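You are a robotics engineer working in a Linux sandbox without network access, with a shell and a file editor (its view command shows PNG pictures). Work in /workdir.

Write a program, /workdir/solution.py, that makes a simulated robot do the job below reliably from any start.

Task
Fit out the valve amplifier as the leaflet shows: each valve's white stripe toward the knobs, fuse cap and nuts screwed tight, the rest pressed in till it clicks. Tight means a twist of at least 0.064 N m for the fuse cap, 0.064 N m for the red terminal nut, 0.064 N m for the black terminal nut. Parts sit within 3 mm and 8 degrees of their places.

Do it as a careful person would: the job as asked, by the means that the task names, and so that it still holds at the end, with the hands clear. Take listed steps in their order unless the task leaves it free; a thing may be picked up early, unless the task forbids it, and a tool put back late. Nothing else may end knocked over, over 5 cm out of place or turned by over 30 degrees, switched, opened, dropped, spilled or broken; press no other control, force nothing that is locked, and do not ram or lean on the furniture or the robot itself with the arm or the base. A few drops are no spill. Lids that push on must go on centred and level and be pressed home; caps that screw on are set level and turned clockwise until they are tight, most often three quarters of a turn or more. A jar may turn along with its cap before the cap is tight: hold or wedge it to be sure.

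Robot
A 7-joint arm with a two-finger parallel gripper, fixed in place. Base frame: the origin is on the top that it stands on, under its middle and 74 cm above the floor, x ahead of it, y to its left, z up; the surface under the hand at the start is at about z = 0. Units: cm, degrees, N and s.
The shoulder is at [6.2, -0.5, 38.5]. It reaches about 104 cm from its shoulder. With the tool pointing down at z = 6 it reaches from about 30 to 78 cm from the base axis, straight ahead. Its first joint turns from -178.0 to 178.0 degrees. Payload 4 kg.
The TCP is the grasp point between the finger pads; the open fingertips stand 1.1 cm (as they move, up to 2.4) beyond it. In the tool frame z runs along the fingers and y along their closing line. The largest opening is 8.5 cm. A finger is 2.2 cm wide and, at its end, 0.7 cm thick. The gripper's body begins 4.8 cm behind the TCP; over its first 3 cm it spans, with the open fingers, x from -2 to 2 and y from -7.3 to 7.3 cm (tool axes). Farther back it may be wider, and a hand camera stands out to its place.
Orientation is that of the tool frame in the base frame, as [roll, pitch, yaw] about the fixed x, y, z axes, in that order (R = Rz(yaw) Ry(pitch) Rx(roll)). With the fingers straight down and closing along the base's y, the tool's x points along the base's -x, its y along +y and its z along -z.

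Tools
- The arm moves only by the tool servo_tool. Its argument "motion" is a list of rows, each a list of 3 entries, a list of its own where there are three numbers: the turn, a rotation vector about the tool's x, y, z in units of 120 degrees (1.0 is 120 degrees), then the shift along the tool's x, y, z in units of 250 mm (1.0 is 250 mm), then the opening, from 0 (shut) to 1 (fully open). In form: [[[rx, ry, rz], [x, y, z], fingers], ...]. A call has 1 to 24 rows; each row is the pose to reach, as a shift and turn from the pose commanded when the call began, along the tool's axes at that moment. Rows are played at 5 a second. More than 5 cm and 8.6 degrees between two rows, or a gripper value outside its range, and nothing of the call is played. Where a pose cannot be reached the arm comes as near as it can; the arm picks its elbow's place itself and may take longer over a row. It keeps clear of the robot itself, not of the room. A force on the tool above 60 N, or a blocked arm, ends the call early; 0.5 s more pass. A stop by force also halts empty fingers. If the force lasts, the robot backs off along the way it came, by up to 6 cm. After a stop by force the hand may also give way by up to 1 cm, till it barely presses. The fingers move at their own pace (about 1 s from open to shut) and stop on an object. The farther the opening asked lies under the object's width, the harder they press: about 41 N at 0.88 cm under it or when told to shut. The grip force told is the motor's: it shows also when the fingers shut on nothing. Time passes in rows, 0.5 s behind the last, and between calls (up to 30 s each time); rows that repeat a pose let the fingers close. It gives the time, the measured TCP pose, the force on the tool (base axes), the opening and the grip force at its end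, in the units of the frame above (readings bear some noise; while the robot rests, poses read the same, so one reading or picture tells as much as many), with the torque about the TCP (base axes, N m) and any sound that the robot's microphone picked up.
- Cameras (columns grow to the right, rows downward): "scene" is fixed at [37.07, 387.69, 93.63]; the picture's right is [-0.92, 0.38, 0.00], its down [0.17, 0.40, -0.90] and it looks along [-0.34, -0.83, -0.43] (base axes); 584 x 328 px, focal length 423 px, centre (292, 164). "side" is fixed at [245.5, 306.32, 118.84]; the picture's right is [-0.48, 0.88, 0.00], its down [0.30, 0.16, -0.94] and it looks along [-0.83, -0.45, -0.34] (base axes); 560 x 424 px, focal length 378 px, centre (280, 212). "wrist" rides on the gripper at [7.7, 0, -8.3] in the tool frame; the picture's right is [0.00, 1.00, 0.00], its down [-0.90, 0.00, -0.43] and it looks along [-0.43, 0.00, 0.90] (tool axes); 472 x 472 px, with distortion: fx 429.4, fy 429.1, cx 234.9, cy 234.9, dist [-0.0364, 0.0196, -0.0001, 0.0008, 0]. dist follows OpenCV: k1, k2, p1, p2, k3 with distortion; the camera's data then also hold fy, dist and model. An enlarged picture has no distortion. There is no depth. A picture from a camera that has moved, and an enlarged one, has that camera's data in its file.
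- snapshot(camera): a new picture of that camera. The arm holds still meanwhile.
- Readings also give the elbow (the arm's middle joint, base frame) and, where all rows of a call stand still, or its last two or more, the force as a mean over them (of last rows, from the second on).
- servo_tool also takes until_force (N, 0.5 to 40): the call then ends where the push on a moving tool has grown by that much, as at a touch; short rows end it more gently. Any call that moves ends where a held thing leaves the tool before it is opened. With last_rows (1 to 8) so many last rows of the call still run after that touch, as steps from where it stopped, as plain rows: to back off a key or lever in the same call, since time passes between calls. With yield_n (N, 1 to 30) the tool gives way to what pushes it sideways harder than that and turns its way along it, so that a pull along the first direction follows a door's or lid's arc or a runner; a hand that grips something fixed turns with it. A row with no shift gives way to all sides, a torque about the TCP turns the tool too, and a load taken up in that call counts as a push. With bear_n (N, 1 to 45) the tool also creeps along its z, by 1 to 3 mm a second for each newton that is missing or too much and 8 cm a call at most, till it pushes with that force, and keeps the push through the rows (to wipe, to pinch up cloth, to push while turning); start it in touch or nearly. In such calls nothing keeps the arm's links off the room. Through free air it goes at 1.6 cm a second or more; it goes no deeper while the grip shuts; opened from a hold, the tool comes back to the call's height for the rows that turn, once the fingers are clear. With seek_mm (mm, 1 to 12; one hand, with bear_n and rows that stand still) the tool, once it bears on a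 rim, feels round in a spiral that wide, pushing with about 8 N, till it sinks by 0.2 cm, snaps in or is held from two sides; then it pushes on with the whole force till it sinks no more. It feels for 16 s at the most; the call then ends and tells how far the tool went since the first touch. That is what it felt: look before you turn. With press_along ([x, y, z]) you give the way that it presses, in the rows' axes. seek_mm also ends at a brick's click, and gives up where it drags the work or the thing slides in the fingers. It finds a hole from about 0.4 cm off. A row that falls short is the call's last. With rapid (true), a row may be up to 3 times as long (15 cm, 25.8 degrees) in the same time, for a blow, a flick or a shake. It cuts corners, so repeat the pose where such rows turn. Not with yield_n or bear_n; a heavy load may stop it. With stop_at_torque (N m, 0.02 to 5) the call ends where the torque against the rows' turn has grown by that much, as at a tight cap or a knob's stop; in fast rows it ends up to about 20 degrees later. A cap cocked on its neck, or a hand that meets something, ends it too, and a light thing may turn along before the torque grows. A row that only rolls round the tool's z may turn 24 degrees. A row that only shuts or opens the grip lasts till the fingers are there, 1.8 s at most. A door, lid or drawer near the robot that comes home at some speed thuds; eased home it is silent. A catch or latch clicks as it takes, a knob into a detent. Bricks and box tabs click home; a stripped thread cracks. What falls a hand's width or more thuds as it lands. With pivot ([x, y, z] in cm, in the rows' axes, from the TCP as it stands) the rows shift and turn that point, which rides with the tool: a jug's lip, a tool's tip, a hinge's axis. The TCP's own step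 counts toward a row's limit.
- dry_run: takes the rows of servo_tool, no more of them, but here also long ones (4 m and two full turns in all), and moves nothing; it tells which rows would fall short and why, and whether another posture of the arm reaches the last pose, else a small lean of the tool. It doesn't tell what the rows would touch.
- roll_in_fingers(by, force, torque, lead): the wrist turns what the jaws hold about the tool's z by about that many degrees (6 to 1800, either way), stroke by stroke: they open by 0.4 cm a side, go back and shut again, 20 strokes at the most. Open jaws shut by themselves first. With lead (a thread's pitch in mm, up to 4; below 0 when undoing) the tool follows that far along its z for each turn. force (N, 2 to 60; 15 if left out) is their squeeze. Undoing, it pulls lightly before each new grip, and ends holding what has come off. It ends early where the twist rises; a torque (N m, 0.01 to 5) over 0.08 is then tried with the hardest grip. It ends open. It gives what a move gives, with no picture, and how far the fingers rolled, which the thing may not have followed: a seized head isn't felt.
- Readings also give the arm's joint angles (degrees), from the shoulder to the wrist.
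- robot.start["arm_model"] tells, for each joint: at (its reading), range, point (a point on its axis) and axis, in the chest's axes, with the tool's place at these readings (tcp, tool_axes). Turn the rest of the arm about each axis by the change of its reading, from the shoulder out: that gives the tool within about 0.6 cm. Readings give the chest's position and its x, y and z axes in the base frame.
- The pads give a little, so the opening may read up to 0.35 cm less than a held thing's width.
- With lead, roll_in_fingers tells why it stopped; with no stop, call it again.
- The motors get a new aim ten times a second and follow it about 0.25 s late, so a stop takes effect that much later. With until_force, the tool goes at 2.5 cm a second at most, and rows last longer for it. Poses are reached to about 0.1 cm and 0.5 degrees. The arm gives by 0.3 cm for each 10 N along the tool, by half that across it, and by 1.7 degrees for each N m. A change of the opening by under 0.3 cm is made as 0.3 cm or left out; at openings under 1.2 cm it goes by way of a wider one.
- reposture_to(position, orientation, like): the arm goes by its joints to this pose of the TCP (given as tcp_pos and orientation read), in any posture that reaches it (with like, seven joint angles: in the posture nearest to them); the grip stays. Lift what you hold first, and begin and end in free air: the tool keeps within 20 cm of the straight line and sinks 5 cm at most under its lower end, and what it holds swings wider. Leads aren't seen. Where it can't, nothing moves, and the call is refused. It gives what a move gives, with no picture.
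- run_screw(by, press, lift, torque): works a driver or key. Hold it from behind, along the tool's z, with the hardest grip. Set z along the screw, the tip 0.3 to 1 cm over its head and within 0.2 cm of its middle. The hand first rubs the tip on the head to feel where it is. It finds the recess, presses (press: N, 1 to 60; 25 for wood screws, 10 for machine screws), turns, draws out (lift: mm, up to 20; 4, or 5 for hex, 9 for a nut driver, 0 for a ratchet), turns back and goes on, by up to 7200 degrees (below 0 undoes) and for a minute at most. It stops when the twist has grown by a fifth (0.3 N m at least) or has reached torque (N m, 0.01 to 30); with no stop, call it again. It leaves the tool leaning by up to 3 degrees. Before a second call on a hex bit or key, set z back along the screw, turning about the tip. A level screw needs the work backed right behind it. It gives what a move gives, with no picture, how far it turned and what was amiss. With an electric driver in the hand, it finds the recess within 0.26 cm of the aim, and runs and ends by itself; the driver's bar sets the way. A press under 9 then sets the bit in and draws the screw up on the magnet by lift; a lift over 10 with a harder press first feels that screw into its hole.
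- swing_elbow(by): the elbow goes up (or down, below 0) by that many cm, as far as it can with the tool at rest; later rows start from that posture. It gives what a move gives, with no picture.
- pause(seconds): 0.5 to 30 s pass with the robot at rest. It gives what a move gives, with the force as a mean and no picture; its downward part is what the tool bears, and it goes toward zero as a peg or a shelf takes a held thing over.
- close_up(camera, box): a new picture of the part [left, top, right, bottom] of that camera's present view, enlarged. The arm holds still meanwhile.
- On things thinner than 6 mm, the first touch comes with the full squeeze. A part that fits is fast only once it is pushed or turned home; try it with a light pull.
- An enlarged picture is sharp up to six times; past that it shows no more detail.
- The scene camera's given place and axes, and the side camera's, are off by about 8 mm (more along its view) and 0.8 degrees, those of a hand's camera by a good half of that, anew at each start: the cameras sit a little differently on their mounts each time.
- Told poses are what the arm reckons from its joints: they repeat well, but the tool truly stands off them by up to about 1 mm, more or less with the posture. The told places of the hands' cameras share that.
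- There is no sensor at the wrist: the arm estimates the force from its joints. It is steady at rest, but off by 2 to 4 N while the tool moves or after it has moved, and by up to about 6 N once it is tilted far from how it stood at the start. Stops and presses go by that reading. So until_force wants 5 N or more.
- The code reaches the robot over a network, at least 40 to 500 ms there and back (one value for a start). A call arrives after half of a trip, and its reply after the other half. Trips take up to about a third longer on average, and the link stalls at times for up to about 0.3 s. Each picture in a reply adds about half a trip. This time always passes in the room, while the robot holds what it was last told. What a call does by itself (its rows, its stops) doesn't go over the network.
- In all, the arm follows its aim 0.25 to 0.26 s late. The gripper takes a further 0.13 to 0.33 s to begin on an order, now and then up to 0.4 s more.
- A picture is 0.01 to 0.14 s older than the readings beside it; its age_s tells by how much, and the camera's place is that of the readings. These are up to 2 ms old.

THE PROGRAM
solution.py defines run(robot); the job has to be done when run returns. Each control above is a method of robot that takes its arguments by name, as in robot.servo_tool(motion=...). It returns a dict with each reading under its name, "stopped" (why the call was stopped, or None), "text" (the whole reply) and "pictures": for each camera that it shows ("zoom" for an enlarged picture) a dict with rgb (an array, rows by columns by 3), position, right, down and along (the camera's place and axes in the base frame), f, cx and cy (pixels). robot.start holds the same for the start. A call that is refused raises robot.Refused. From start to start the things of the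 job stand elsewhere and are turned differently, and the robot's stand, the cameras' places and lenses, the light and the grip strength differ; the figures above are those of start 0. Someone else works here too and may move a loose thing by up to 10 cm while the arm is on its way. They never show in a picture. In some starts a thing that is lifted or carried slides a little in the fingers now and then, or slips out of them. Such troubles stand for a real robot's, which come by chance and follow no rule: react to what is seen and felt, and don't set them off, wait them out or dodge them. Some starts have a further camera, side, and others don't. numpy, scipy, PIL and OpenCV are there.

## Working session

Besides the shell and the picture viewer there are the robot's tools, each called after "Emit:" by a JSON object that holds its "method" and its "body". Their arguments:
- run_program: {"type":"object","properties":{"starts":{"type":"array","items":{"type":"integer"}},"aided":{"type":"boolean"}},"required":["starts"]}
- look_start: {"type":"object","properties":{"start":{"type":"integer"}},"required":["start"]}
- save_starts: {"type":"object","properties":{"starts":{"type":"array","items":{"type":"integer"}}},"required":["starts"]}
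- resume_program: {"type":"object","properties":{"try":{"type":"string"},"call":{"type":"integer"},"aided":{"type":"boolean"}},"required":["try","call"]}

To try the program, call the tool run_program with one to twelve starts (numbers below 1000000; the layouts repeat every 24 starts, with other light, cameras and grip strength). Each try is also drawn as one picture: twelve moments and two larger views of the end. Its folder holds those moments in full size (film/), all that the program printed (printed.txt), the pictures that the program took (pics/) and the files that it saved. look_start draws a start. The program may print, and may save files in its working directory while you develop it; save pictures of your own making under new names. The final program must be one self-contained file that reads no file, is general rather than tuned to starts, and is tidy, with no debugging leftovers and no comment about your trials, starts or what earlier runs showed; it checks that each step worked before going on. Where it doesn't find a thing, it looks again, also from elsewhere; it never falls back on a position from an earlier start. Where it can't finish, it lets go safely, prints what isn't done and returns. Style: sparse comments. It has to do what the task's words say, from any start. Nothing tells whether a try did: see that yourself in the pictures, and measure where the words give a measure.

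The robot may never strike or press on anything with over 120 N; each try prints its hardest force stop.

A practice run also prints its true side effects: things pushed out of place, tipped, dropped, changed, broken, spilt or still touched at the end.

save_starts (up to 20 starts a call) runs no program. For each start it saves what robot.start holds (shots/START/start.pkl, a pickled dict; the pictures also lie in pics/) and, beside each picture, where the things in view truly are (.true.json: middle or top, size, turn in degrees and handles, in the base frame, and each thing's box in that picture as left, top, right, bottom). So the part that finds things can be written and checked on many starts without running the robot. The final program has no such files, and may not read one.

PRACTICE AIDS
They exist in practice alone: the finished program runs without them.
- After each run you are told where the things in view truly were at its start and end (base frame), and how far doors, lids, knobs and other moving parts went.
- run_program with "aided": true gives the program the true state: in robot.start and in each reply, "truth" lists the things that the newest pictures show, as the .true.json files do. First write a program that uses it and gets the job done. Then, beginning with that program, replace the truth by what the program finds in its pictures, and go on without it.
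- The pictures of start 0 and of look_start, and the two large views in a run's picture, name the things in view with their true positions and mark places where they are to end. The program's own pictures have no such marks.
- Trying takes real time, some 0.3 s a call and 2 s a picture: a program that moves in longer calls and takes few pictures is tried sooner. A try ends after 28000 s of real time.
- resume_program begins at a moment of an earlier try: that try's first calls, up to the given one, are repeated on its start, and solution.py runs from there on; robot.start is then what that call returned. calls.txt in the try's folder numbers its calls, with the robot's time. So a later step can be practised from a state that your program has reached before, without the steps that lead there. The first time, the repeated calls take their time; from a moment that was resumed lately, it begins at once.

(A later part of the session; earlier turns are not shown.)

View /workdir/pics/t.png

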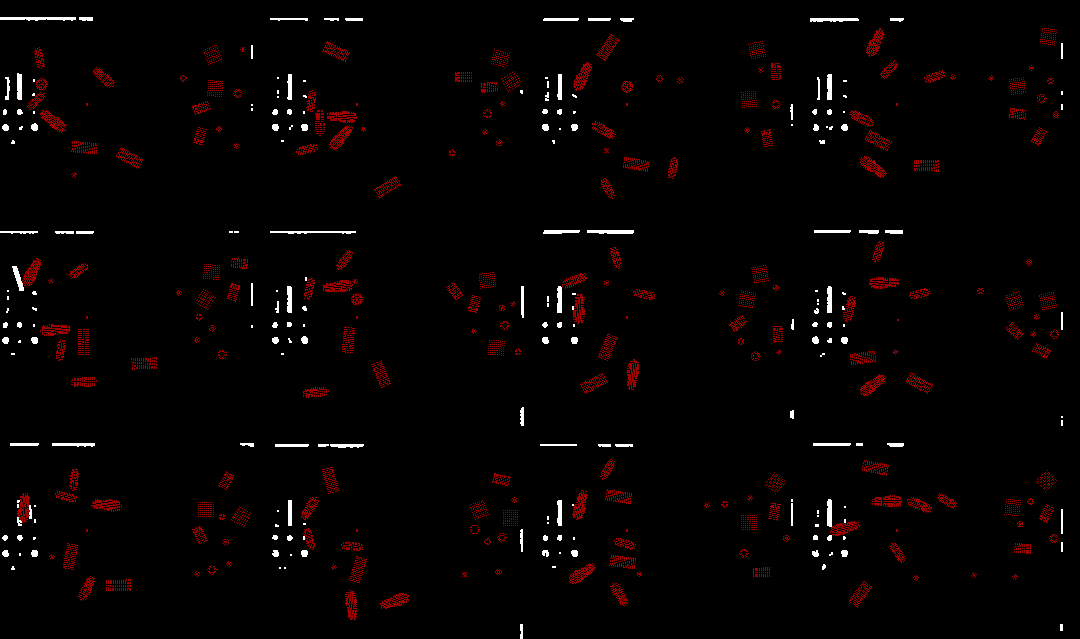

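```bash
cd /workdir; cat dev/build.sh; dev/build.sh; wc solution.py; awk 'length>120' solution.py | wc -l; python -m pyflakes solution.py 2>&1 | head; diff -r src src_048 | head -150
```

```text
#!/bin/bash
# usage: dev/build.sh [extra files]; with extras the logging hooks are spliced in
cd /workdir
python3 - "$@" <<'P'
import glob,sys
s='\n\n\n'.join(open(f).read().strip('\n') for f in sorted(glob.glob('/workdir/src/*.py')))
if sys.argv[1:]:
    for anchor,hook in [('        if max(depths) > 1 or len(unseen) < 2','        note_mouth(part, depths, len(unseen))'),
        ('        clearness = min(','        note_slip(x, best, still)'),
        ('        if drive.held and load > 12','        note_press(drive)'),
        ('    part.fast, part.pose = pushed and','    note_push(drive, part, pushed, excess)'),
        ('        if stopped:\n            # Once','        note_turn(drive, stroke * (_ + 1), stopped, turned, height)'),
        ('    if not part.fast:\n        part.seat = None','    note_fit(drive, part, part.fast)'),
        ('        part.fast = kind is not FUSE and clicked','        note_home(drive, clicked, home)'),
        ('            drive.whim += 1\n','            note_trouble(drive, trouble)')]:
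        assert s.count(anchor)==1,anchor
        s=s.replace(anchor,hook+'\n'+anchor)
open('/workdir/solution.py','w').write('\n\n\n'.join([s]+[open(f).read().strip('\n') for f in sys.argv[1:]])+'\n')
P
python3 -m py_compile solution.py; rm -rf __pycache__
  2499  15386 119689 solution.py
0
python3.13: No module named pyflakes
diff -r src/00_head.py src_048/00_head.py
9c9
< from scipy.ndimage import binary_opening, distance_transform_edt, map_coordinates
---
> from scipy.ndimage import distance_transform_edt, map_coordinates
diff -r src/30_view.py src_048/30_view.py
53,64d52
<     def around(self, shades, mask, reach):
<         """The mean shades of the masked pixels within about reach cm of each pixel."""
<         layers = np.dstack([shades * mask[..., None], np.float32(mask) + 1e-4])
<         small = cv2.resize(layers, None, fx=.125, fy=.125, interpolation=cv2.INTER_AREA)
<         small = cv2.GaussianBlur(small, (0, 0), reach * self.f / self.eye[2] / 8)
<         return cv2.resize(small[..., :-1] / small[..., -1:], mask.shape[::-1])
< 
<     def contrast(self):
<         """Over 1 where a pixel stands out from the bench round it, as a thing does and a soft shadow doesn't."""
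<         shades, unexplained = self.shades(), (self.depth >= 999) & (np.abs(self.evidence[..., -1]) > .02)
<         return norm((shades - self.around(shades, unexplained, 1.2)) / [.6, .07, .08])
< 
71,72c59,63
<         plain = (norm(shades[..., 1:] / [.07, .1]) < 1) & ~aloft
<         shades[..., 0] -= self.around(shades, plain, 3)[..., 0] * ~aloft
---
>         plain = np.float32((norm(shades[..., 1:] / [.07, .1]) < 1) & ~aloft)
>         small = cv2.resize(np.dstack([plain * shades[..., 0], plain + 1e-4]), None,
>                            fx=.125, fy=.125, interpolation=cv2.INTER_AREA)
>         small = cv2.GaussianBlur(small, (0, 0), 3 * self.f / self.eye[2] / 8)
>         shades[..., 0] -= cv2.resize(small[..., 0] / small[..., 1], (w, h)) * ~aloft
diff -r src/50_world.py src_048/50_world.py
8c8
<     HEIGHT = 2
---
>     HEIGHT = 1.7
11c11
<         self.taken = np.zeros(cells.shape[:2], bool)
---
>         self.cells, self.taken = cells, np.zeros(cells.shape[:2], bool)
15,16c15,16
<     def mark(self, taken, free):
<         self.taken = binary_opening(self.taken & ~free | taken, np.ones((2, 2)))
---
>     def mark(self, where, taken):
>         self.taken = cv2.morphologyEx(np.uint8(np.where(where, taken, self.taken)), cv2.MORPH_OPEN, np.ones((2, 2))) > 0
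diff -r src/60_find.py src_048/60_find.py
180,191d179
< def find_clutter(world, views, seen):
<     """Marks the cells that show neither wood nor a part. Those in doubt stay as they were."""
<     low = world.cells + .8 * EZ
<     total, count = np.zeros((2, *seen.shape))
<     for view in views:
<         row, column, shows = view.read(low)
<         total += shows * np.minimum(-view.evidence[..., -1], 2 * view.contrast() - 2).clip(-1)[row, column]
<         count += shows
<     odd = np.where(world.distance(low, 1, floor=False) < .4, -1, seen * total / np.maximum(count, 1))
<     world.clutter.mark(taken=odd > .1, free=odd < -.4)
< 
< 
204c192
<     find_clutter(world, views, seen & world.open_bench)
---
>     world.clutter.mark(seen & world.open_bench, rating(views, world.cells + .8 * EZ)[0][..., -1] < -.3)
diff -r src/65_plan.py src_048/65_plan.py
41c41
<     cost += 1.5 * np.maximum(.45 - world.clutter.distance(W[:, 0]), 0).sum(1)
---
>     cost += 1.5 * np.maximum(.25 - world.clutter.distance(W[:, 0]), 0).sum(1)
```

```bash
cd /workdir; ls; ls runs 2>/dev/null | tail -5
```

```text
[863789, 962992, 124065, 870525, 40982, 798788, 372884, 267362, 991349, 9910] [5, 16, 9, 21, 14, 20, 20, 2, 5, 22]
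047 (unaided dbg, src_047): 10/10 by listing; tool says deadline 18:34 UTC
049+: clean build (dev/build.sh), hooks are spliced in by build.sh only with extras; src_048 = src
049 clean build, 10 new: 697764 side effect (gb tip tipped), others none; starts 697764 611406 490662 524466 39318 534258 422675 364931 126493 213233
dev
pics
runs
shots
solution.py
src
src_040
src_044
src_045
src_047
src_048
start0
049_start490662
049_start524466
049_start534258
049_start611406
049_start697764
```

```bash
cd /workdir; sed -n 1,620p solution.py
```

```text
"""Fits out the valve amplifier. Lengths are in cm, angles in degrees, poses are 4x4 matrices."""
from collections import Counter, namedtuple
from contextlib import suppress
from functools import cache, cached_property
from itertools import islice, product

import cv2
import numpy as np
from scipy.ndimage import binary_opening, distance_transform_edt, map_coordinates
from scipy.optimize import least_squares
from scipy.spatial.transform import Rotation

EX, EY, EZ = np.eye(3)


class Trouble(Exception):
    """A step went wrong; the caller looks again and retries."""


class Blocked(Trouble):
    """There is no way to make a move."""


class Shifted(Trouble):
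    """The amplifier isn't where it was."""


class Missing(Trouble):
    """A thing is nowhere to be seen."""


# ---------------------------------------------------------------- geometry

def norm(v):
    return np.linalg.norm(v, axis=-1)


def unit(v):
    return v / np.maximum(norm(v), 1e-9)[..., None]


def wrap(a):
    return (a + 180) % 360 - 180


def pinch(gap, reach):
    """A cost that grows from 0 to 1 as a gap shrinks from reach to nothing."""
    return np.maximum(1 - gap / reach, 0) ** 2


def heading(v):
    return np.degrees(np.arctan2(v[..., 1], v[..., 0]))


def angle(a, b):
    return np.degrees(np.arccos(np.clip((unit(a) * unit(b)).sum(-1), -1, 1)))


def rot(axis, deg):
    x, y, z = axis
    K = np.array([[0, -z, y], [z, 0, -x], [-y, x, 0]])
    t = np.radians(np.asarray(deg, float))[..., None, None]
    return np.eye(3) + np.sin(t) * K + (1 - np.cos(t)) * (K @ K)


def frame(p=(0, 0, 0), R=np.eye(3)):
    p = np.asarray(p, float)
    T = np.zeros(np.broadcast_shapes(p.shape[:-1], R.shape[:-2]) + (4, 4))
    T[..., :3, :3], T[..., :3, 3], T[..., 3, 3] = R, p, 1
    return T


def turn(axis, deg):
    return frame(R=rot(axis, deg))


def twist(x):
    return frame(x[:3], Rotation.from_rotvec(x[3:6], degrees=True).as_matrix())


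def rotvec(R):
    return Rotation.from_matrix(R).as_rotvec(degrees=True)


def euler(R):
    roll = heading(R[2, :0:-1])
    rest = R @ rot(EX, -roll)
    return [float(a) for a in (roll, heading(rest[2, ::-2] * [1, -1]), wrap(heading(rest[:, 1]) - 90))]


inv = np.linalg.inv


def apply(T, P):
    P = np.asarray(P, float)
    if P.ndim == 1:
        return T[..., :3, :3] @ P + T[..., :3, 3]
    return P @ np.swapaxes(T[..., :3, :3], -1, -2) + T[..., None, :3, 3]


def spaced(a, b, step):
    return np.linspace(a, b, int(np.ceil(np.linalg.norm(np.subtract(b, a)) / step)) + 1)


def lattice(xs, ys, z=0.):
    return np.stack(np.broadcast_arrays(*np.meshgrid(xs, ys), z), -1).astype(float)


def circle(r, z, n):
    t = np.arange(n) * 2 * np.pi / n
    return np.stack([r * np.cos(t), r * np.sin(t), np.full(n, float(z))], 1)


class Round:
    """A solid of revolution, as (z, r) from the bottom up; rims are the circles that show as edges."""

    def __init__(self, profile, colour=None, rims=None, at=(0, 0), sides=True):
        self.z, self.r = np.array(profile, float).T
        self.colour, self.at, self.sides = colour, np.array([*at, 0.]), sides
        self.rims = [profile[0], profile[-1]] if rims is None else rims
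        self.centre = self.at + EZ * (self.z[0] + self.z[-1]) / 2
        self.extent = np.array([self.r.max(), self.r.max(), (self.z[-1] - self.z[0]) / 2])

    def distance(self, P):
        z = P[..., 2]
        a = np.hypot(P[..., 0] - self.at[0], P[..., 1] - self.at[1]) - np.interp(z, self.z, self.r)
        b = np.maximum(self.z[0] - z, z - self.z[-1])
        return np.minimum(np.maximum(a, b), 0) + np.hypot(np.maximum(a, 0), np.maximum(b, 0))

    def skin(self, step):
        """Surface points with their normals and areas."""
        line = np.array([(self.z[0], 0), *zip(self.z, self.r), (self.z[-1], 0)])
        P, N, A = [], [], []
        for a, b in zip(line, line[1:]):
            cuts = spaced(a, b, step)
            dz, dr = unit(b - a)
            for z, r in (cuts[1:] + cuts[:-1]) / 2:
                n = max(3, int(2 * np.pi * r / step))
                P.append(circle(r, z, n))
                N.append(circle(dz, -dr, n))
                A.append(np.full(n, 2 * np.pi * r / n * norm(b - a) / (len(cuts) - 1)))
        return np.vstack(P) + self.at, np.vstack(N), np.hstack(A)

    def hull(self, step):
        z = np.union1d(spaced(self.z[0], self.z[-1], step), [self.z[self.r.argmax()]])
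        return np.vstack([circle(r, h, max(6, int(2 * np.pi * r / step) // 4 * 4 + 4))
                          for h, r in zip(z, np.interp(z, self.z, self.r))]) + self.at

    def edges(self, eye, step):
        """Points and tangents of the rims and of the outline seen from eye."""
        P, D = [np.zeros((0, 3))], [np.zeros((0, 3))]
        for z, r in self.rims:
            ring = circle(r, z, max(8, int(2 * np.pi * r / step)))
            P.append(ring)
            D.append(unit(np.cross(EZ, ring)))
        eye = eye - self.at
        for k in range(len(self.z) - 1 if self.sides else 0):
            dz, dr = self.z[k + 1] - self.z[k], self.r[k + 1] - self.r[k]
            c = (self.r[k] + dr / dz * (eye[2] - self.z[k])) / max(norm(eye[:2]), 1e-6)
            if abs(c) < 1 and dz > step:
                for side in (-1, 1):
                    out = rot(EZ, heading(eye) + side * np.degrees(np.arccos(c)))[:, 0]
                    cuts = spaced(out * self.r[k] + EZ * self.z[k], out * self.r[k + 1] + EZ * self.z[k + 1], step)
                    P.append((cuts[1:] + cuts[:-1]) / 2)
                    D.append(unit(np.diff(cuts, axis=0)))
        return np.vstack(P) + self.at, np.vstack(D)


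class Block:
    """A box between two corners, in the frame T; its edges are rounded by bevel."""

    def __init__(self, low, high, colour=None, T=np.eye(4), bevel=0.):
        self.half = np.abs(np.subtract(high, low)) / 2
        self.T = T @ frame(np.add(low, high) / 2)
        self.colour, self.bevel = colour, bevel
        self.centre, self.extent = self.T[:3, 3], np.abs(self.T[:3, :3]) @ self.half

    def distance(self, P):
        d = np.abs((P - self.centre) @ self.T[:3, :3]) - self.half + self.bevel
        return np.minimum(d.max(-1), 0) + norm(np.maximum(d, 0)) - self.bevel

    def _grid(self, axes):
        return np.stack(np.meshgrid(*axes, indexing="ij"), -1).reshape(-1, 3)

    def skin(self, step):
        cuts = [spaced(-h, h, step) for h in self.half]
        P, N, A = [], [], []
        for k in range(3):
            for side in (-1, 1):
                face = self._grid([[side * self.half[k]] if j == k else (c[1:] + c[:-1]) / 2
                                   for j, c in enumerate(cuts)])
                P.append(face)
                N.append(np.tile(side * self.T[:3, k], (len(face), 1)))
                A.append(np.full(len(face), 4 * self.half.prod() / self.half[k] / len(face)))
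        return apply(self.T, np.vstack(P)), np.vstack(N), np.hstack(A)

    def hull(self, step):
        P = self._grid([spaced(-h, h, step) for h in self.half])
        return apply(self.T, P[(np.abs(P) > self.half - 1e-6).any(1)])

    def hit(self, eye, rays):
        """How many times each ray's length it is from eye to the box."""
        eye, rays = apply(inv(self.T), eye), rays @ self.T[:3, :3] + 1e-9
        a, b = (-self.half - eye) / rays, (self.half - eye) / rays
        near, far = np.minimum(a, b).max(-1), np.maximum(a, b).min(-1)
        return np.where((near < far) & (near > 0), near, np.inf)

    def edges(self, eye, step):
        eye = apply(inv(self.T), eye)
        core = self.half - self.bevel
        P, D = [], []
        for k, along in enumerate(np.eye(3)):
            for corner in self._grid([[0] if j == k else [-1, 1] for j in range(3)]):
                facing = ((eye - corner * self.half) * corner > 0).sum()
                out = unit(np.cross(along, eye - corner * core)) if facing == 1 else unit(corner)
                cuts = spaced(-core[k], core[k], step)
                mid = (cuts[1:] + cuts[:-1])[:, None] / 2
                P.append(corner * core + out * np.sign(out @ corner) * self.bevel + mid * along)
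                D.append(np.tile(self.T[:3, k], (len(mid), 1)))
        return apply(self.T, np.vstack(P)), np.vstack(D)


def within(P, centre, extent):
    """The indices of the points that are inside a box."""
    k = np.nonzero(np.abs(P[:, 2] - centre[2]) < extent[2])[0]
    for j in (0, 1):
        k = k[np.abs(P[k, j] - centre[j]) < extent[j]]
    return k


class Body:
    """Solids that move as one."""

    def __init__(self, solids, pose=np.eye(4)):
        self.solids, self.pose = solids, pose
        corners = np.array([s.centre + side * s.extent for s in solids for side in (-1, 1)] or [EZ])
        self.centre, self.extent = (corners.max(0) + corners.min(0)) / 2, np.ptp(corners, axis=0) / 2

    def distance(self, P, reach=3.):
        """How far the points are from the body; anything beyond reach reads as reach."""
        flat = P.reshape(-1, 3)
        d = np.full(len(flat), reach, float)
        close = within(flat, apply(self.pose, self.centre), np.abs(self.pose[:3, :3]) @ self.extent + reach)
        if len(close):
            L = apply(inv(self.pose), flat[close])
            for s in self.solids:
                near = within(L, s.centre, s.extent + reach)
                if len(near):
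                    d[close[near]] = np.minimum(d[close[near]], s.distance(L[near]))
        return d.reshape(P.shape[:-1])


def hidden(P, eye, bodies):
    """Which of the points are out of sight from eye."""
    way = np.r_[np.arange(.15, 2, .15), np.arange(2, norm(eye - P).max(), .5)]
    rays = P[:, None] + np.minimum(way, norm(eye - P)[:, None] - 2)[..., None] * unit(eye - P)[:, None]
    lost = np.zeros(len(P), bool)
    for body in bodies:
        if not lost.all():
            opaque = Body([s for s in body.solids if s.colour != "glass"], body.pose)
            lost[~lost] = opaque.distance(rays[~lost], .1).min(1) < -.035
    return lost


# ---------------------------------------------------------------- the hand, the amplifier and its parts

OPEN = 8.5


def tip(opening):
    """How far the fingertips stand beyond the TCP."""
    return np.sqrt(5.71 ** 2 - (opening / 2 - .49) ** 2) - 3.25


def bar(a, b, half, wide):
    """A link of a finger between two points (y, z)."""
    along = np.subtract(b, a)
    return Block((-wide, -.6 * half, -half), (wide, norm(along) + .6 * half, half),
                 T=frame((0, *a), rot(EX, heading(along))))


@cache
def finger_solids(opening):
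    """The two pads, then the links behind them."""
    y, z = opening / 2, tip(opening)
    crank = (3.06, -8.4) + 3.21 * rot(EZ, 30 - np.degrees(np.arcsin((y - .49) / 5.71)))[:2, 0]
    links = [((y + .85, z - 2.4), (y + 2.55, z - 5.1), .55, 1.35), ((y + 2.55, z - 5.1), crank, .55, 1.35),
             (crank, (3.06, -8.4), .65, 1.35), ((y + .75, z - 4.45), (1.32, -7.8), .55, 1.95)]
    return [Block((-1.1, side * y, z), (1.1, side * (y + .78), z - 3.75)) for side in (-1, 1)] + [
        bar(np.multiply(a, (side, 1)), np.multiply(b, (side, 1)), *size) for a, b, *size in links for side in (-1, 1)]


WRIST = [Block((-2, -3.8, -10.5), (2, 3.8, -6)), Round([(-28, 4), (-10, 4), (-7.8, 3.6)]),
         Block((-5.6, -2, -12.5), (-3, 2, -8.5)), Block((3.5, -1.3, -12), (9.7, 1.3, -7.8)),
         Block((3, -4.6, -16.5), (7.7, 4.6, -13.5))]


@cache
def hand_balls(opening):
    """Points on the hand, and the room that each of them needs."""
    fingers = finger_solids(opening)
    shells = [(s.hull(.6), .1) for s in fingers[:2]] + [(s.hull(1.2), .2) for s in fingers[2:]]
    shells += [(s.hull(2), .5) for s in WRIST]
    P = np.vstack([p for p, _ in shells])
    outside = Body(fingers + WRIST).distance(P) > -.1
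    return P[outside], np.hstack([np.full(len(p), r) for p, r in shells])[outside]


# The robot's plate, foot and column, and the mast with its head.
STAND = Body([Block((-9.2, -13.2, 6.8), (12.2, 22.2, 10.2)), Round([(0, 11.2), (3.5, 11.2), (7, 10.3)]),
              Round([(10, 5), (44, 5.5)], at=(6, 0)), Round([(10, 4.5), (12, 4.5), (12.1, 3), (90, 3)], at=(-6, 17.5)),
              Block((-8, 12, 82), (2, 23, 90))])
NOOKS = np.array([(9, -9, 1), (9, 11, 1), (6, 18, 1), (-6, -11, 1), (-3, 17, 1)], float)


def overhang(P):
    """How far the points are under the robot's plate."""
    plate = STAND.solids[0]
    return (plate.half - np.abs(P - plate.centre))[..., :2].min(-1)


# The amplifier's frame has x to the right and y toward the back; the knobs are at -y.
DECK, FRONT = 5.6, -6.8
SOCKETS = [(6.6 * k, -.4) for k in range(-2, 3)]
RINGS, CORES = [(-4, 6.2), (4, 6.2)], [(-12.5, 6.2), (12.5, 6.2)]
HOLES = np.array([(x + side * dx, y + dy, 7) for x, y in SOCKETS for side in (-1, 1)
                  for dx, dy in ((.557, .586), (.595, -.572))])


def post(x, *steps):
    return [Round([(DECK, r), (z, r)], at=(x, FRONT), rims=[(z, r)]) for z, r in steps]


CHASSIS = [Block((-17, -10, 0), (17, 10, DECK), bevel=.1),
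           *[Block((x - 2.45, y - 2.65, 5), (x + 2.45, y + 2.65, 10.6), bevel=.15) for x, y in CORES],
           *[Round([(DECK, 1.75), (7, 1.75)], at=at) for at in SOCKETS],
           *[Round([(DECK, 2.15), (6.9, 2.15)], at=at, rims=[(DECK, 2.15), (6.9, 2.15), (6.9, 1.8)]) for at in RINGS],
           *post(-14, (7.1, .85), (7.8, .6)), *post(-9.2, (5.9, .9), (6.7, .5)),
           *post(-3.3, (6.95, .3)), *post(3, (6.95, .3)),
           *post(9, (6.1, .875), (7.2, .275)), *post(13.8, (6.1, .875), (7.2, .275))]
*PITS, FUSE_PIT = np.array([(x, y, 0) for x in (-6.8, 0, 6.8) for y in (3.6, -3.6)])
HOLDER = [Block((-9.3, -6.1, 0), (9.3, 6.1, 1.6)),
          *[Round([(1, 1.03), (1.6, 1.03)], at=at[:2], rims=[(1.6, 1.03)], sides=False) for at in PITS]]
SLOPE = frame((0, -9.67, .5), rot(EX, 60))
LEAFLET = [Block((-21, 0, -.2), (21, 30, 0), T=SLOPE), Block((-21, 0, -16), (21, 30, -.2), T=SLOPE)]


# Brightness, red over green and green over blue, as logarithms beside the bench's wood:
# means and spreads, in full light and, where that differs, in shadow or on an upright side.
SHADES = {"red": [((-.7, .76, -.22), (.35, .17, .08)), ((-1.2, .8, -.03), (.3, .14, .11))],
          "blue": [((-.45, -.52, -.77), (.4, .14, .13))],
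          "green": [((0, -.88, .24), (.35, .2, .15))],
          "brown": [((-.65, .14, -.26), (.25, .09, .055)), ((-.65, .24, -.28), (.2, .06, .05)),
                    ((-1.25, .32, -.06), (.35, .08, .11))],
          "grey": [((-.35, -.2, -.34), (.13, .045, .05)), ((-.96, -.12, -.26), (.22, .045, .06))],
          "black": [((-.85, -.16, -.28), (.22, .06, .07)), ((-1.35, -.03, -.12), (.2, .07, .1))],
          "silver": [((.3, -.19, -.31), (.33, .045, .055))],
          "glass": [((-.12, -.17, -.27), (.25, .045, .06))],
          "dark": [((-1.5, -.13, -.3), (.5, .07, .08)), ((-1.1, -.02, -.03), (.35, .06, .09))],
          "deck": [((.45, -.12, -.15), (.4, .035, .04))],
          "wood": [((-.1, .01, .01), (.4, .04, .045))]}
COLOURS = list(SHADES)
COLOURLESS = np.isin(COLOURS, ("grey", "black", "silver", "glass", "dark"))


class Skin:
    """The painted outside of some solids, as points. Shiny sides mirror the bench."""

    def __init__(self, solids, step, shiny=False):
        patches = [(*s.skin(step), s.colour) for s in solids if s.colour]
        P, N, A = (np.concatenate([patch[k] for patch in patches]) for k in range(3))
        paint = np.hstack([[COLOURS.index(patch[3])] * len(patch[0]) for patch in patches])
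        bare = Body(solids).distance(P + .005 * N) > 0
        self.points, self.normals, self.paint, self.shiny = P[bare], N[bare], paint[bare], shiny
        self.area, self.middle = A[bare].sum(), P.mean(0)
        self.weights = A[bare]


class Kind:
    """A sort of part. Its frame has z up its axis from the bottom; a valve's stripe is at -y.

    holds are the heights on the axis to grip it at, the best first; home is the height of its bottom when it is
    fitted, and entry the height at which it can first touch its seat. thread is the length and the pitch of its
    thread. Lying down, its top is raised by lean. If its bottom is hollow, mouth tells at which shares of its
    width it shows the hollow and the rim round that, and the least contrast that the hollow has.
    """

    def __init__(self, name, solids, holds, home, entry,
                 thread=None, keyed=False, shiny=False, lean=0, paint=None, mouth=None):
        self.name, self.solids, self.holds, self.home, self.entry = name, solids, holds, home, entry
        self.thread, self.keyed, self.lean, self.round = thread, keyed, lean, isinstance(solids[0], Round)
        self.mouth, self.hull = mouth, np.vstack([s.hull(.8) for s in solids])
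        self.height, self.radius = self.hull[:, 2].max(), norm(self.hull[:, :2]).max()
        self.colours = sorted({s.colour for s in paint or solids} - {None})
        self.skin = Skin(paint or solids, np.clip(self.radius / 3, .2, .9), shiny)
        self.spins = np.arange(0, 360, 18 if keyed else 15 if self.round else 180)

    def rest(self, tilt):
        """Its pose on a level top: upright (0), lying with its top toward x (90) or upside down (180)."""
        T = turn(EY, tilt - self.lean * (tilt == 90)) @ frame(-self.solids[0].centre)
        return frame(-EZ * apply(T, self.hull)[:, 2].min()) @ T

    def width(self, height, spin):
        if self.round:
            return 2 * max(np.interp(height, s.z, s.r, 0, 0) for s in self.solids)
        return 2 * self.solids[0].half[0 if spin else 1]


def valve(name, colour, base, lean, glass):
    solids = [Round([(1.2, base), (3.6, base)], colour), Round(glass, "glass", rims=[]),
              Round([(0, .95), (1.2, .95)], rims=[], sides=False)]
    (top, _), widest = glass[-1], glass[1][1]
    inside = [Round([(3.6, base), (3.7, base)]), Round([(4.6, .45 * widest), (.55 * top + 2.7, .45 * widest)], "glass"),
              Round([(top - .7, .65 * widest), (top - .2, .5 * widest)], "silver")]
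    return Kind(name, solids, [(glass[1][0] + glass[2][0]) / 2, 2.4], 5.95, 7,
                keyed=True, lean=lean, paint=solids[:1] + inside)


def knob(name, r, disc, top):
    solids = [Round([(0, r), (top - .13, r)], "brown"), Round([(1.6, disc), (top, disc)], "silver", [(top, disc)])]
    return Kind(name, solids, [1], 5.9, 6.95, mouth=(.09, .5, .45))


def domed(name, colour, r, rim, top, home, entry, thread=None):
    solids = [Round([(0, r), (rim, r), (top, .4 * r)], colour, [(0, r), (rim, r)])]
    return Kind(name, solids, [rim * .6], home, entry, thread, mouth=(.14, .82, .45))


COVER = Kind("transformer cover", [Block((-2.8, -3, 0), (2.8, 3, 5.8), "brown", bevel=.2)], [3.8, 4.6, 2.6], DECK, 10.6,
             shiny=True, mouth=(.76, None, 2.7))
CAPACITOR = Kind("capacitor", [Round([(0, 1.75), (6.2, 1.75)], "blue"), Round([(4.7, 1.76), (5.1, 1.76)], "silver"),
                               Round([(6.1, 1.55), (6.21, 1.55)], "silver", rims=[])], [4, 3, 5], DECK, 6.9)
FUSE = Kind("fuse", [Round([(0, .3), (3.2, .3)], "silver")], [2.75, 1.6], 5.8, 7.8)
CAP = domed("fuse cap", "grey", 1.1, 2.165, 2.3, 7.15, 9, (.45, .15))
RED = domed("red terminal nut", "red", .945, 1.55, 1.7, 6.22, 7.2, (.48, .08))
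BLACK = domed("black terminal nut", "black", .945, 1.55, 1.7, 6.22, 7.2, (.48, .08))
LENS = domed("lamp lens", "green", .9, 1.07, 1.5, 6.05, 6.7)
VOLUME, TONE = knob("large knob", 1.69, 1.106, 1.83), knob("small knob", 1.19, .786, 1.79)
SMALL = valve("small valve", "red", 1.45, -1, [(3.6, 1.35), (5.4, 1.42), (6.2, 1.42), (7.7, 1.2), (8.3, .6), (8.4, .2)])
MEDIUM = valve("medium valve", "blue", 1.55, 2, [(3.6, 1.45), (5.9, 1.87), (7, 1.87), (9.1, 1.57), (9.8, .9), (10, .3)])
LARGE = valve("large valve", "brown", 1.65, 4.5,
              [(3.6, 1.55), (6.9, 2.22), (8.2, 2.22), (10.7, 1.85), (11.5, 1.05), (11.7, .3)])
CAN = [Round([(0, 2.05), (9.8, 2.05)], "silver"), Round([(9.7, 1.2), (9.81, 1.2)], "dark"),
       Round([(-.01, 1.8), (.1, 1.8)], "dark")]
SHIELD = Kind("valve shield", CAN[:1], [7.2, 5, 8.5, 2.6], DECK, 14.4, shiny=True, paint=CAN, mouth=(.74, .95, .42))
LOOKALIKES = {CAP: BLACK, BLACK: CAP, VOLUME: TONE, TONE: VOLUME}

# The leaflet's order.
STEPS = [(COVER, CORES[0]), (COVER, CORES[1]), (CAPACITOR, RINGS[0]), (CAPACITOR, RINGS[1]),
         (FUSE, (-14, FRONT)), (CAP, (-14, FRONT)), (RED, (9, FRONT)), (BLACK, (13.8, FRONT)),
         (LENS, (-9.2, FRONT)), (VOLUME, (-3.3, FRONT)), (TONE, (3, FRONT)),
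         (SMALL, SOCKETS[0]), (SMALL, SOCKETS[4]), (SHIELD, SOCKETS[0]), (SHIELD, SOCKETS[4]),
         (MEDIUM, SOCKETS[2]), (LARGE, SOCKETS[1]), (LARGE, SOCKETS[3])]


class Part(Body):
    """A part where it was last seen.

    keyed tells that a valve's turn about its axis is known, seat where it has been put, and fast that it holds there.
    """

    def __init__(self, kind, pose, score=0.):
        super().__init__(kind.solids, pose)
        self.kind, self.score = kind, score
        self.keyed = self.checked = self.fast = False
        self.seat = self.grasp = self.width = self.imprint = None

    @property
    def middle(self):
        return apply(self.pose, EZ * self.kind.height / 2)

    @property
    def tilt(self):
        return angle(self.pose[:3, 2], EZ)

    @property
    def lying(self):
        return 45 < self.tilt < 135

    @property
    def bottom(self):
        return apply(self.pose, self.kind.hull)[:, 2].min()

    def levelled(self):
        """Its nearest pose in which it could rest on a level top, at the same middle."""
        up = self.pose[2, :3]
        if self.kind.round and self.lying:
            level = unit(up * [1, 1, 0]) + EZ * np.tan(np.radians(self.kind.lean))
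        else:
            level = np.sign(up) * (np.abs(up) == np.abs(up).max())
        R = self.pose[:3, :3] @ Rotation.align_vectors([up], [level])[0].as_matrix()
        return frame(self.middle, R) @ frame(-EZ * self.kind.height / 2)


# ---------------------------------------------------------------- pictures

class View:
    """One undistorted picture of the wrist camera, with the arm's readings at that moment."""

    def __init__(self, picture, drive):
        self.rgb, self.f, self.middle = picture["rgb"], picture["f"], np.array([picture["cx"], picture["cy"]])
        self.told, self.q, self.opening = drive.told, drive.q, drive.opening
        self.tool, self.pose = drive.tool, drive.tool @ drive.camera

    @property
    def eye(self):
        return self.pose[:3, 3]

    def blurred(self, sigma):
        return cv2.GaussianBlur(np.float32(self.rgb), (0, 0), sigma)

    @cached_property
    def soft(self):
        return np.sqrt(self.blurred(.7) + 8)

    def project(self, P, pose=None):
        L = apply(inv(self.pose if pose is None else pose), P)
        return L[..., :2] / np.maximum(L[..., 2:], .1) * self.f + self.middle

    def rays(self, uv):
        flat = (uv - self.middle) / self.f
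        return np.concatenate([flat, np.ones_like(flat[..., :1])], -1) @ self.pose[:3, :3].T

    def onto(self, uv, z):
        d = self.rays(uv)
        return self.eye + d * ((z - self.eye[2]) / np.minimum(d[..., 2], -1e-3))[..., None]

    def holds(self, uv, margin=3):
        return ((uv > margin) & (uv < np.array(self.rgb.shape[1::-1]) - 1 - margin)).all(-1)

    def scale(self, P):
        return self.f / norm(P - self.eye)

    def sample(self, image, uv):
        flat = uv.reshape(-1, 2).astype(np.float32)
        rows = np.resize(flat, (len(flat) // 512 + 1, 512, 2))
        got = cv2.remap(image, rows, None, cv2.INTER_LINEAR, borderMode=cv2.BORDER_REPLICATE)
        return got.reshape(-1, *image.shape[2:])[:len(flat)].reshape(uv.shape[:-1] + image.shape[2:])

    def hand(self):
        return Body(finger_solids(self.opening), self.tool)

    def shades(self):
        r, g, b = np.moveaxis(np.log(self.blurred(.8) + 6), -1, 0)
        return np.stack([g, r - g, g - b], -1)

    def around(self, shades, mask, reach):
        """The mean shades of the masked pixels within about reach cm of each pixel."""
        layers = np.dstack([shades * mask[..., None], np.float32(mask) + 1e-4])
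        small = cv2.resize(layers, None, fx=.125, fy=.125, interpolation=cv2.INTER_AREA)
        small = cv2.GaussianBlur(small, (0, 0), reach * self.f / self.eye[2] / 8)
        return cv2.resize(small[..., :-1] / small[..., -1:], mask.shape[::-1])

    def contrast(self):
        """Over 1 where a pixel stands out from the bench round it, as a thing does and a soft shadow doesn't."""
        shades, unexplained = self.shades(), (self.depth >= 999) & (np.abs(self.evidence[..., -1]) > .02)
        return norm((shades - self.around(shades, unexplained, 1.2)) / [.6, .07, .08])

    def weigh(self, wood):
        """Rates each pixel from -1 to 1 for each colour. On the bench, the wood nearby tells how light it is there."""
        h, w = self.depth.shape
        height = self.eye[2] + self.depth * unit(self.rays(lattice(np.arange(w), np.arange(h))[..., :2]))[..., 2]
        on_deck, aloft = np.abs(height - DECK) < .15, (height > DECK - .15) & (height < 12)
        shades = self.shades() - wood
        plain = (norm(shades[..., 1:] / [.07, .1]) < 1) & ~aloft
        shades[..., 0] -= self.around(shades, plain, 3)[..., 0] * ~aloft
        far = np.stack([np.min([(((shades - mean) / spread) ** 2).sum(-1) for mean, spread in np.float32(lights)], 0)
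                        for lights in SHADES.values()], -1)
        rival = np.minimum(np.where(on_deck, far[..., -2], far[..., -1]), 12)[..., None]
        self.evidence = np.clip(np.dstack([rival - far[..., :-1], 12 - far[..., -1]]) / 8, -1, 1).astype(np.float16)
        # Before a wall, the leaflet or the robot, a colourless pixel proves nothing.
        before = ((self.depth < 999) & ~on_deck)[..., None] & COLOURLESS
        self.evidence[before] = np.minimum(self.evidence[before], 0)

    def silhouette(self, P, grow=0):
        mask = np.zeros(self.rgb.shape[:2], np.uint8)
        P = P[apply(inv(self.pose), P)[:, 2] > 1]
        if len(P) > 2:
            corners = cv2.convexHull(np.int32(self.project(P).round()))
            cv2.fillConvexPoly(mask, corners, 1)
            if grow:
                cv2.polylines(mask, [corners], True, 1, 2 * int(grow) + 1)
        return mask > 0

    def shut_out(self, bodies):
        """Notes how far the hand and the bodies are behind each pixel."""
        h, w = self.rgb.shape[:2]
        rays = unit(self.rays(lattice(np.arange(1.5, w, 4), np.arange(1.5, h, 4))[..., :2]))
        coarse = np.full(rays.shape[:2], 999.)
        for body in bodies:
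            back = inv(body.pose)
            for s in body.solids:
                if isinstance(s, Block):
                    coarse = np.minimum(coarse, s.hit(apply(back, self.eye), rays @ back[:3, :3].T))
        self.depth = cv2.resize(np.float32(coarse), (w, h), interpolation=cv2.INTER_NEAREST)
        for body in bodies:
            for s in body.solids:
                if isinstance(s, Round):
                    mask = self.silhouette(apply(body.pose, s.hull(1.5)), 1)
                    self.depth[mask] = np.minimum(self.depth[mask], norm(apply(body.pose, s.centre) - self.eye) - 1)
        for s in finger_solids(self.opening) + WRIST[:1]:
            self.depth[self.silhouette(apply(self.tool, s.hull(2)), self.f / 80)] = 0

    def read(self, P):
        """The row and column of each point, and whether it shows there."""
        uv = self.project(P)
        inside = self.holds(uv, 1)
        column, row = np.moveaxis(np.int32(uv * inside[..., None] + .5), -1, 0)
        return row, column, inside & (self.depth[row, column] > norm(P - self.eye) - .4)

    def steps_across(self, uv, normal, reach):
        """Offsets and heights of the three sharpest colour steps along each normal."""
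        t = np.arange(-np.ceil(reach) - 2, np.ceil(reach) + 2.1, .5)
        aside = normal[:, ::-1] * [-1, 1]
        line = uv[:, None] + t[:, None] * normal[:, None]
        colour = sum(self.sample(self.soft, line + k * aside[:, None]) for k in (-2, -1, 0, 1, 2)) / 5
        change = colour[:, 4:] - colour[:, :-4]
        g = norm(2 * change - change.mean(-1, keepdims=True))
        a, b, c = g[:, :-2], g[:, 1:-1], g[:, 2:]
        height = np.where((b > a) & (b >= c) & (b > .25), b, 0)
```

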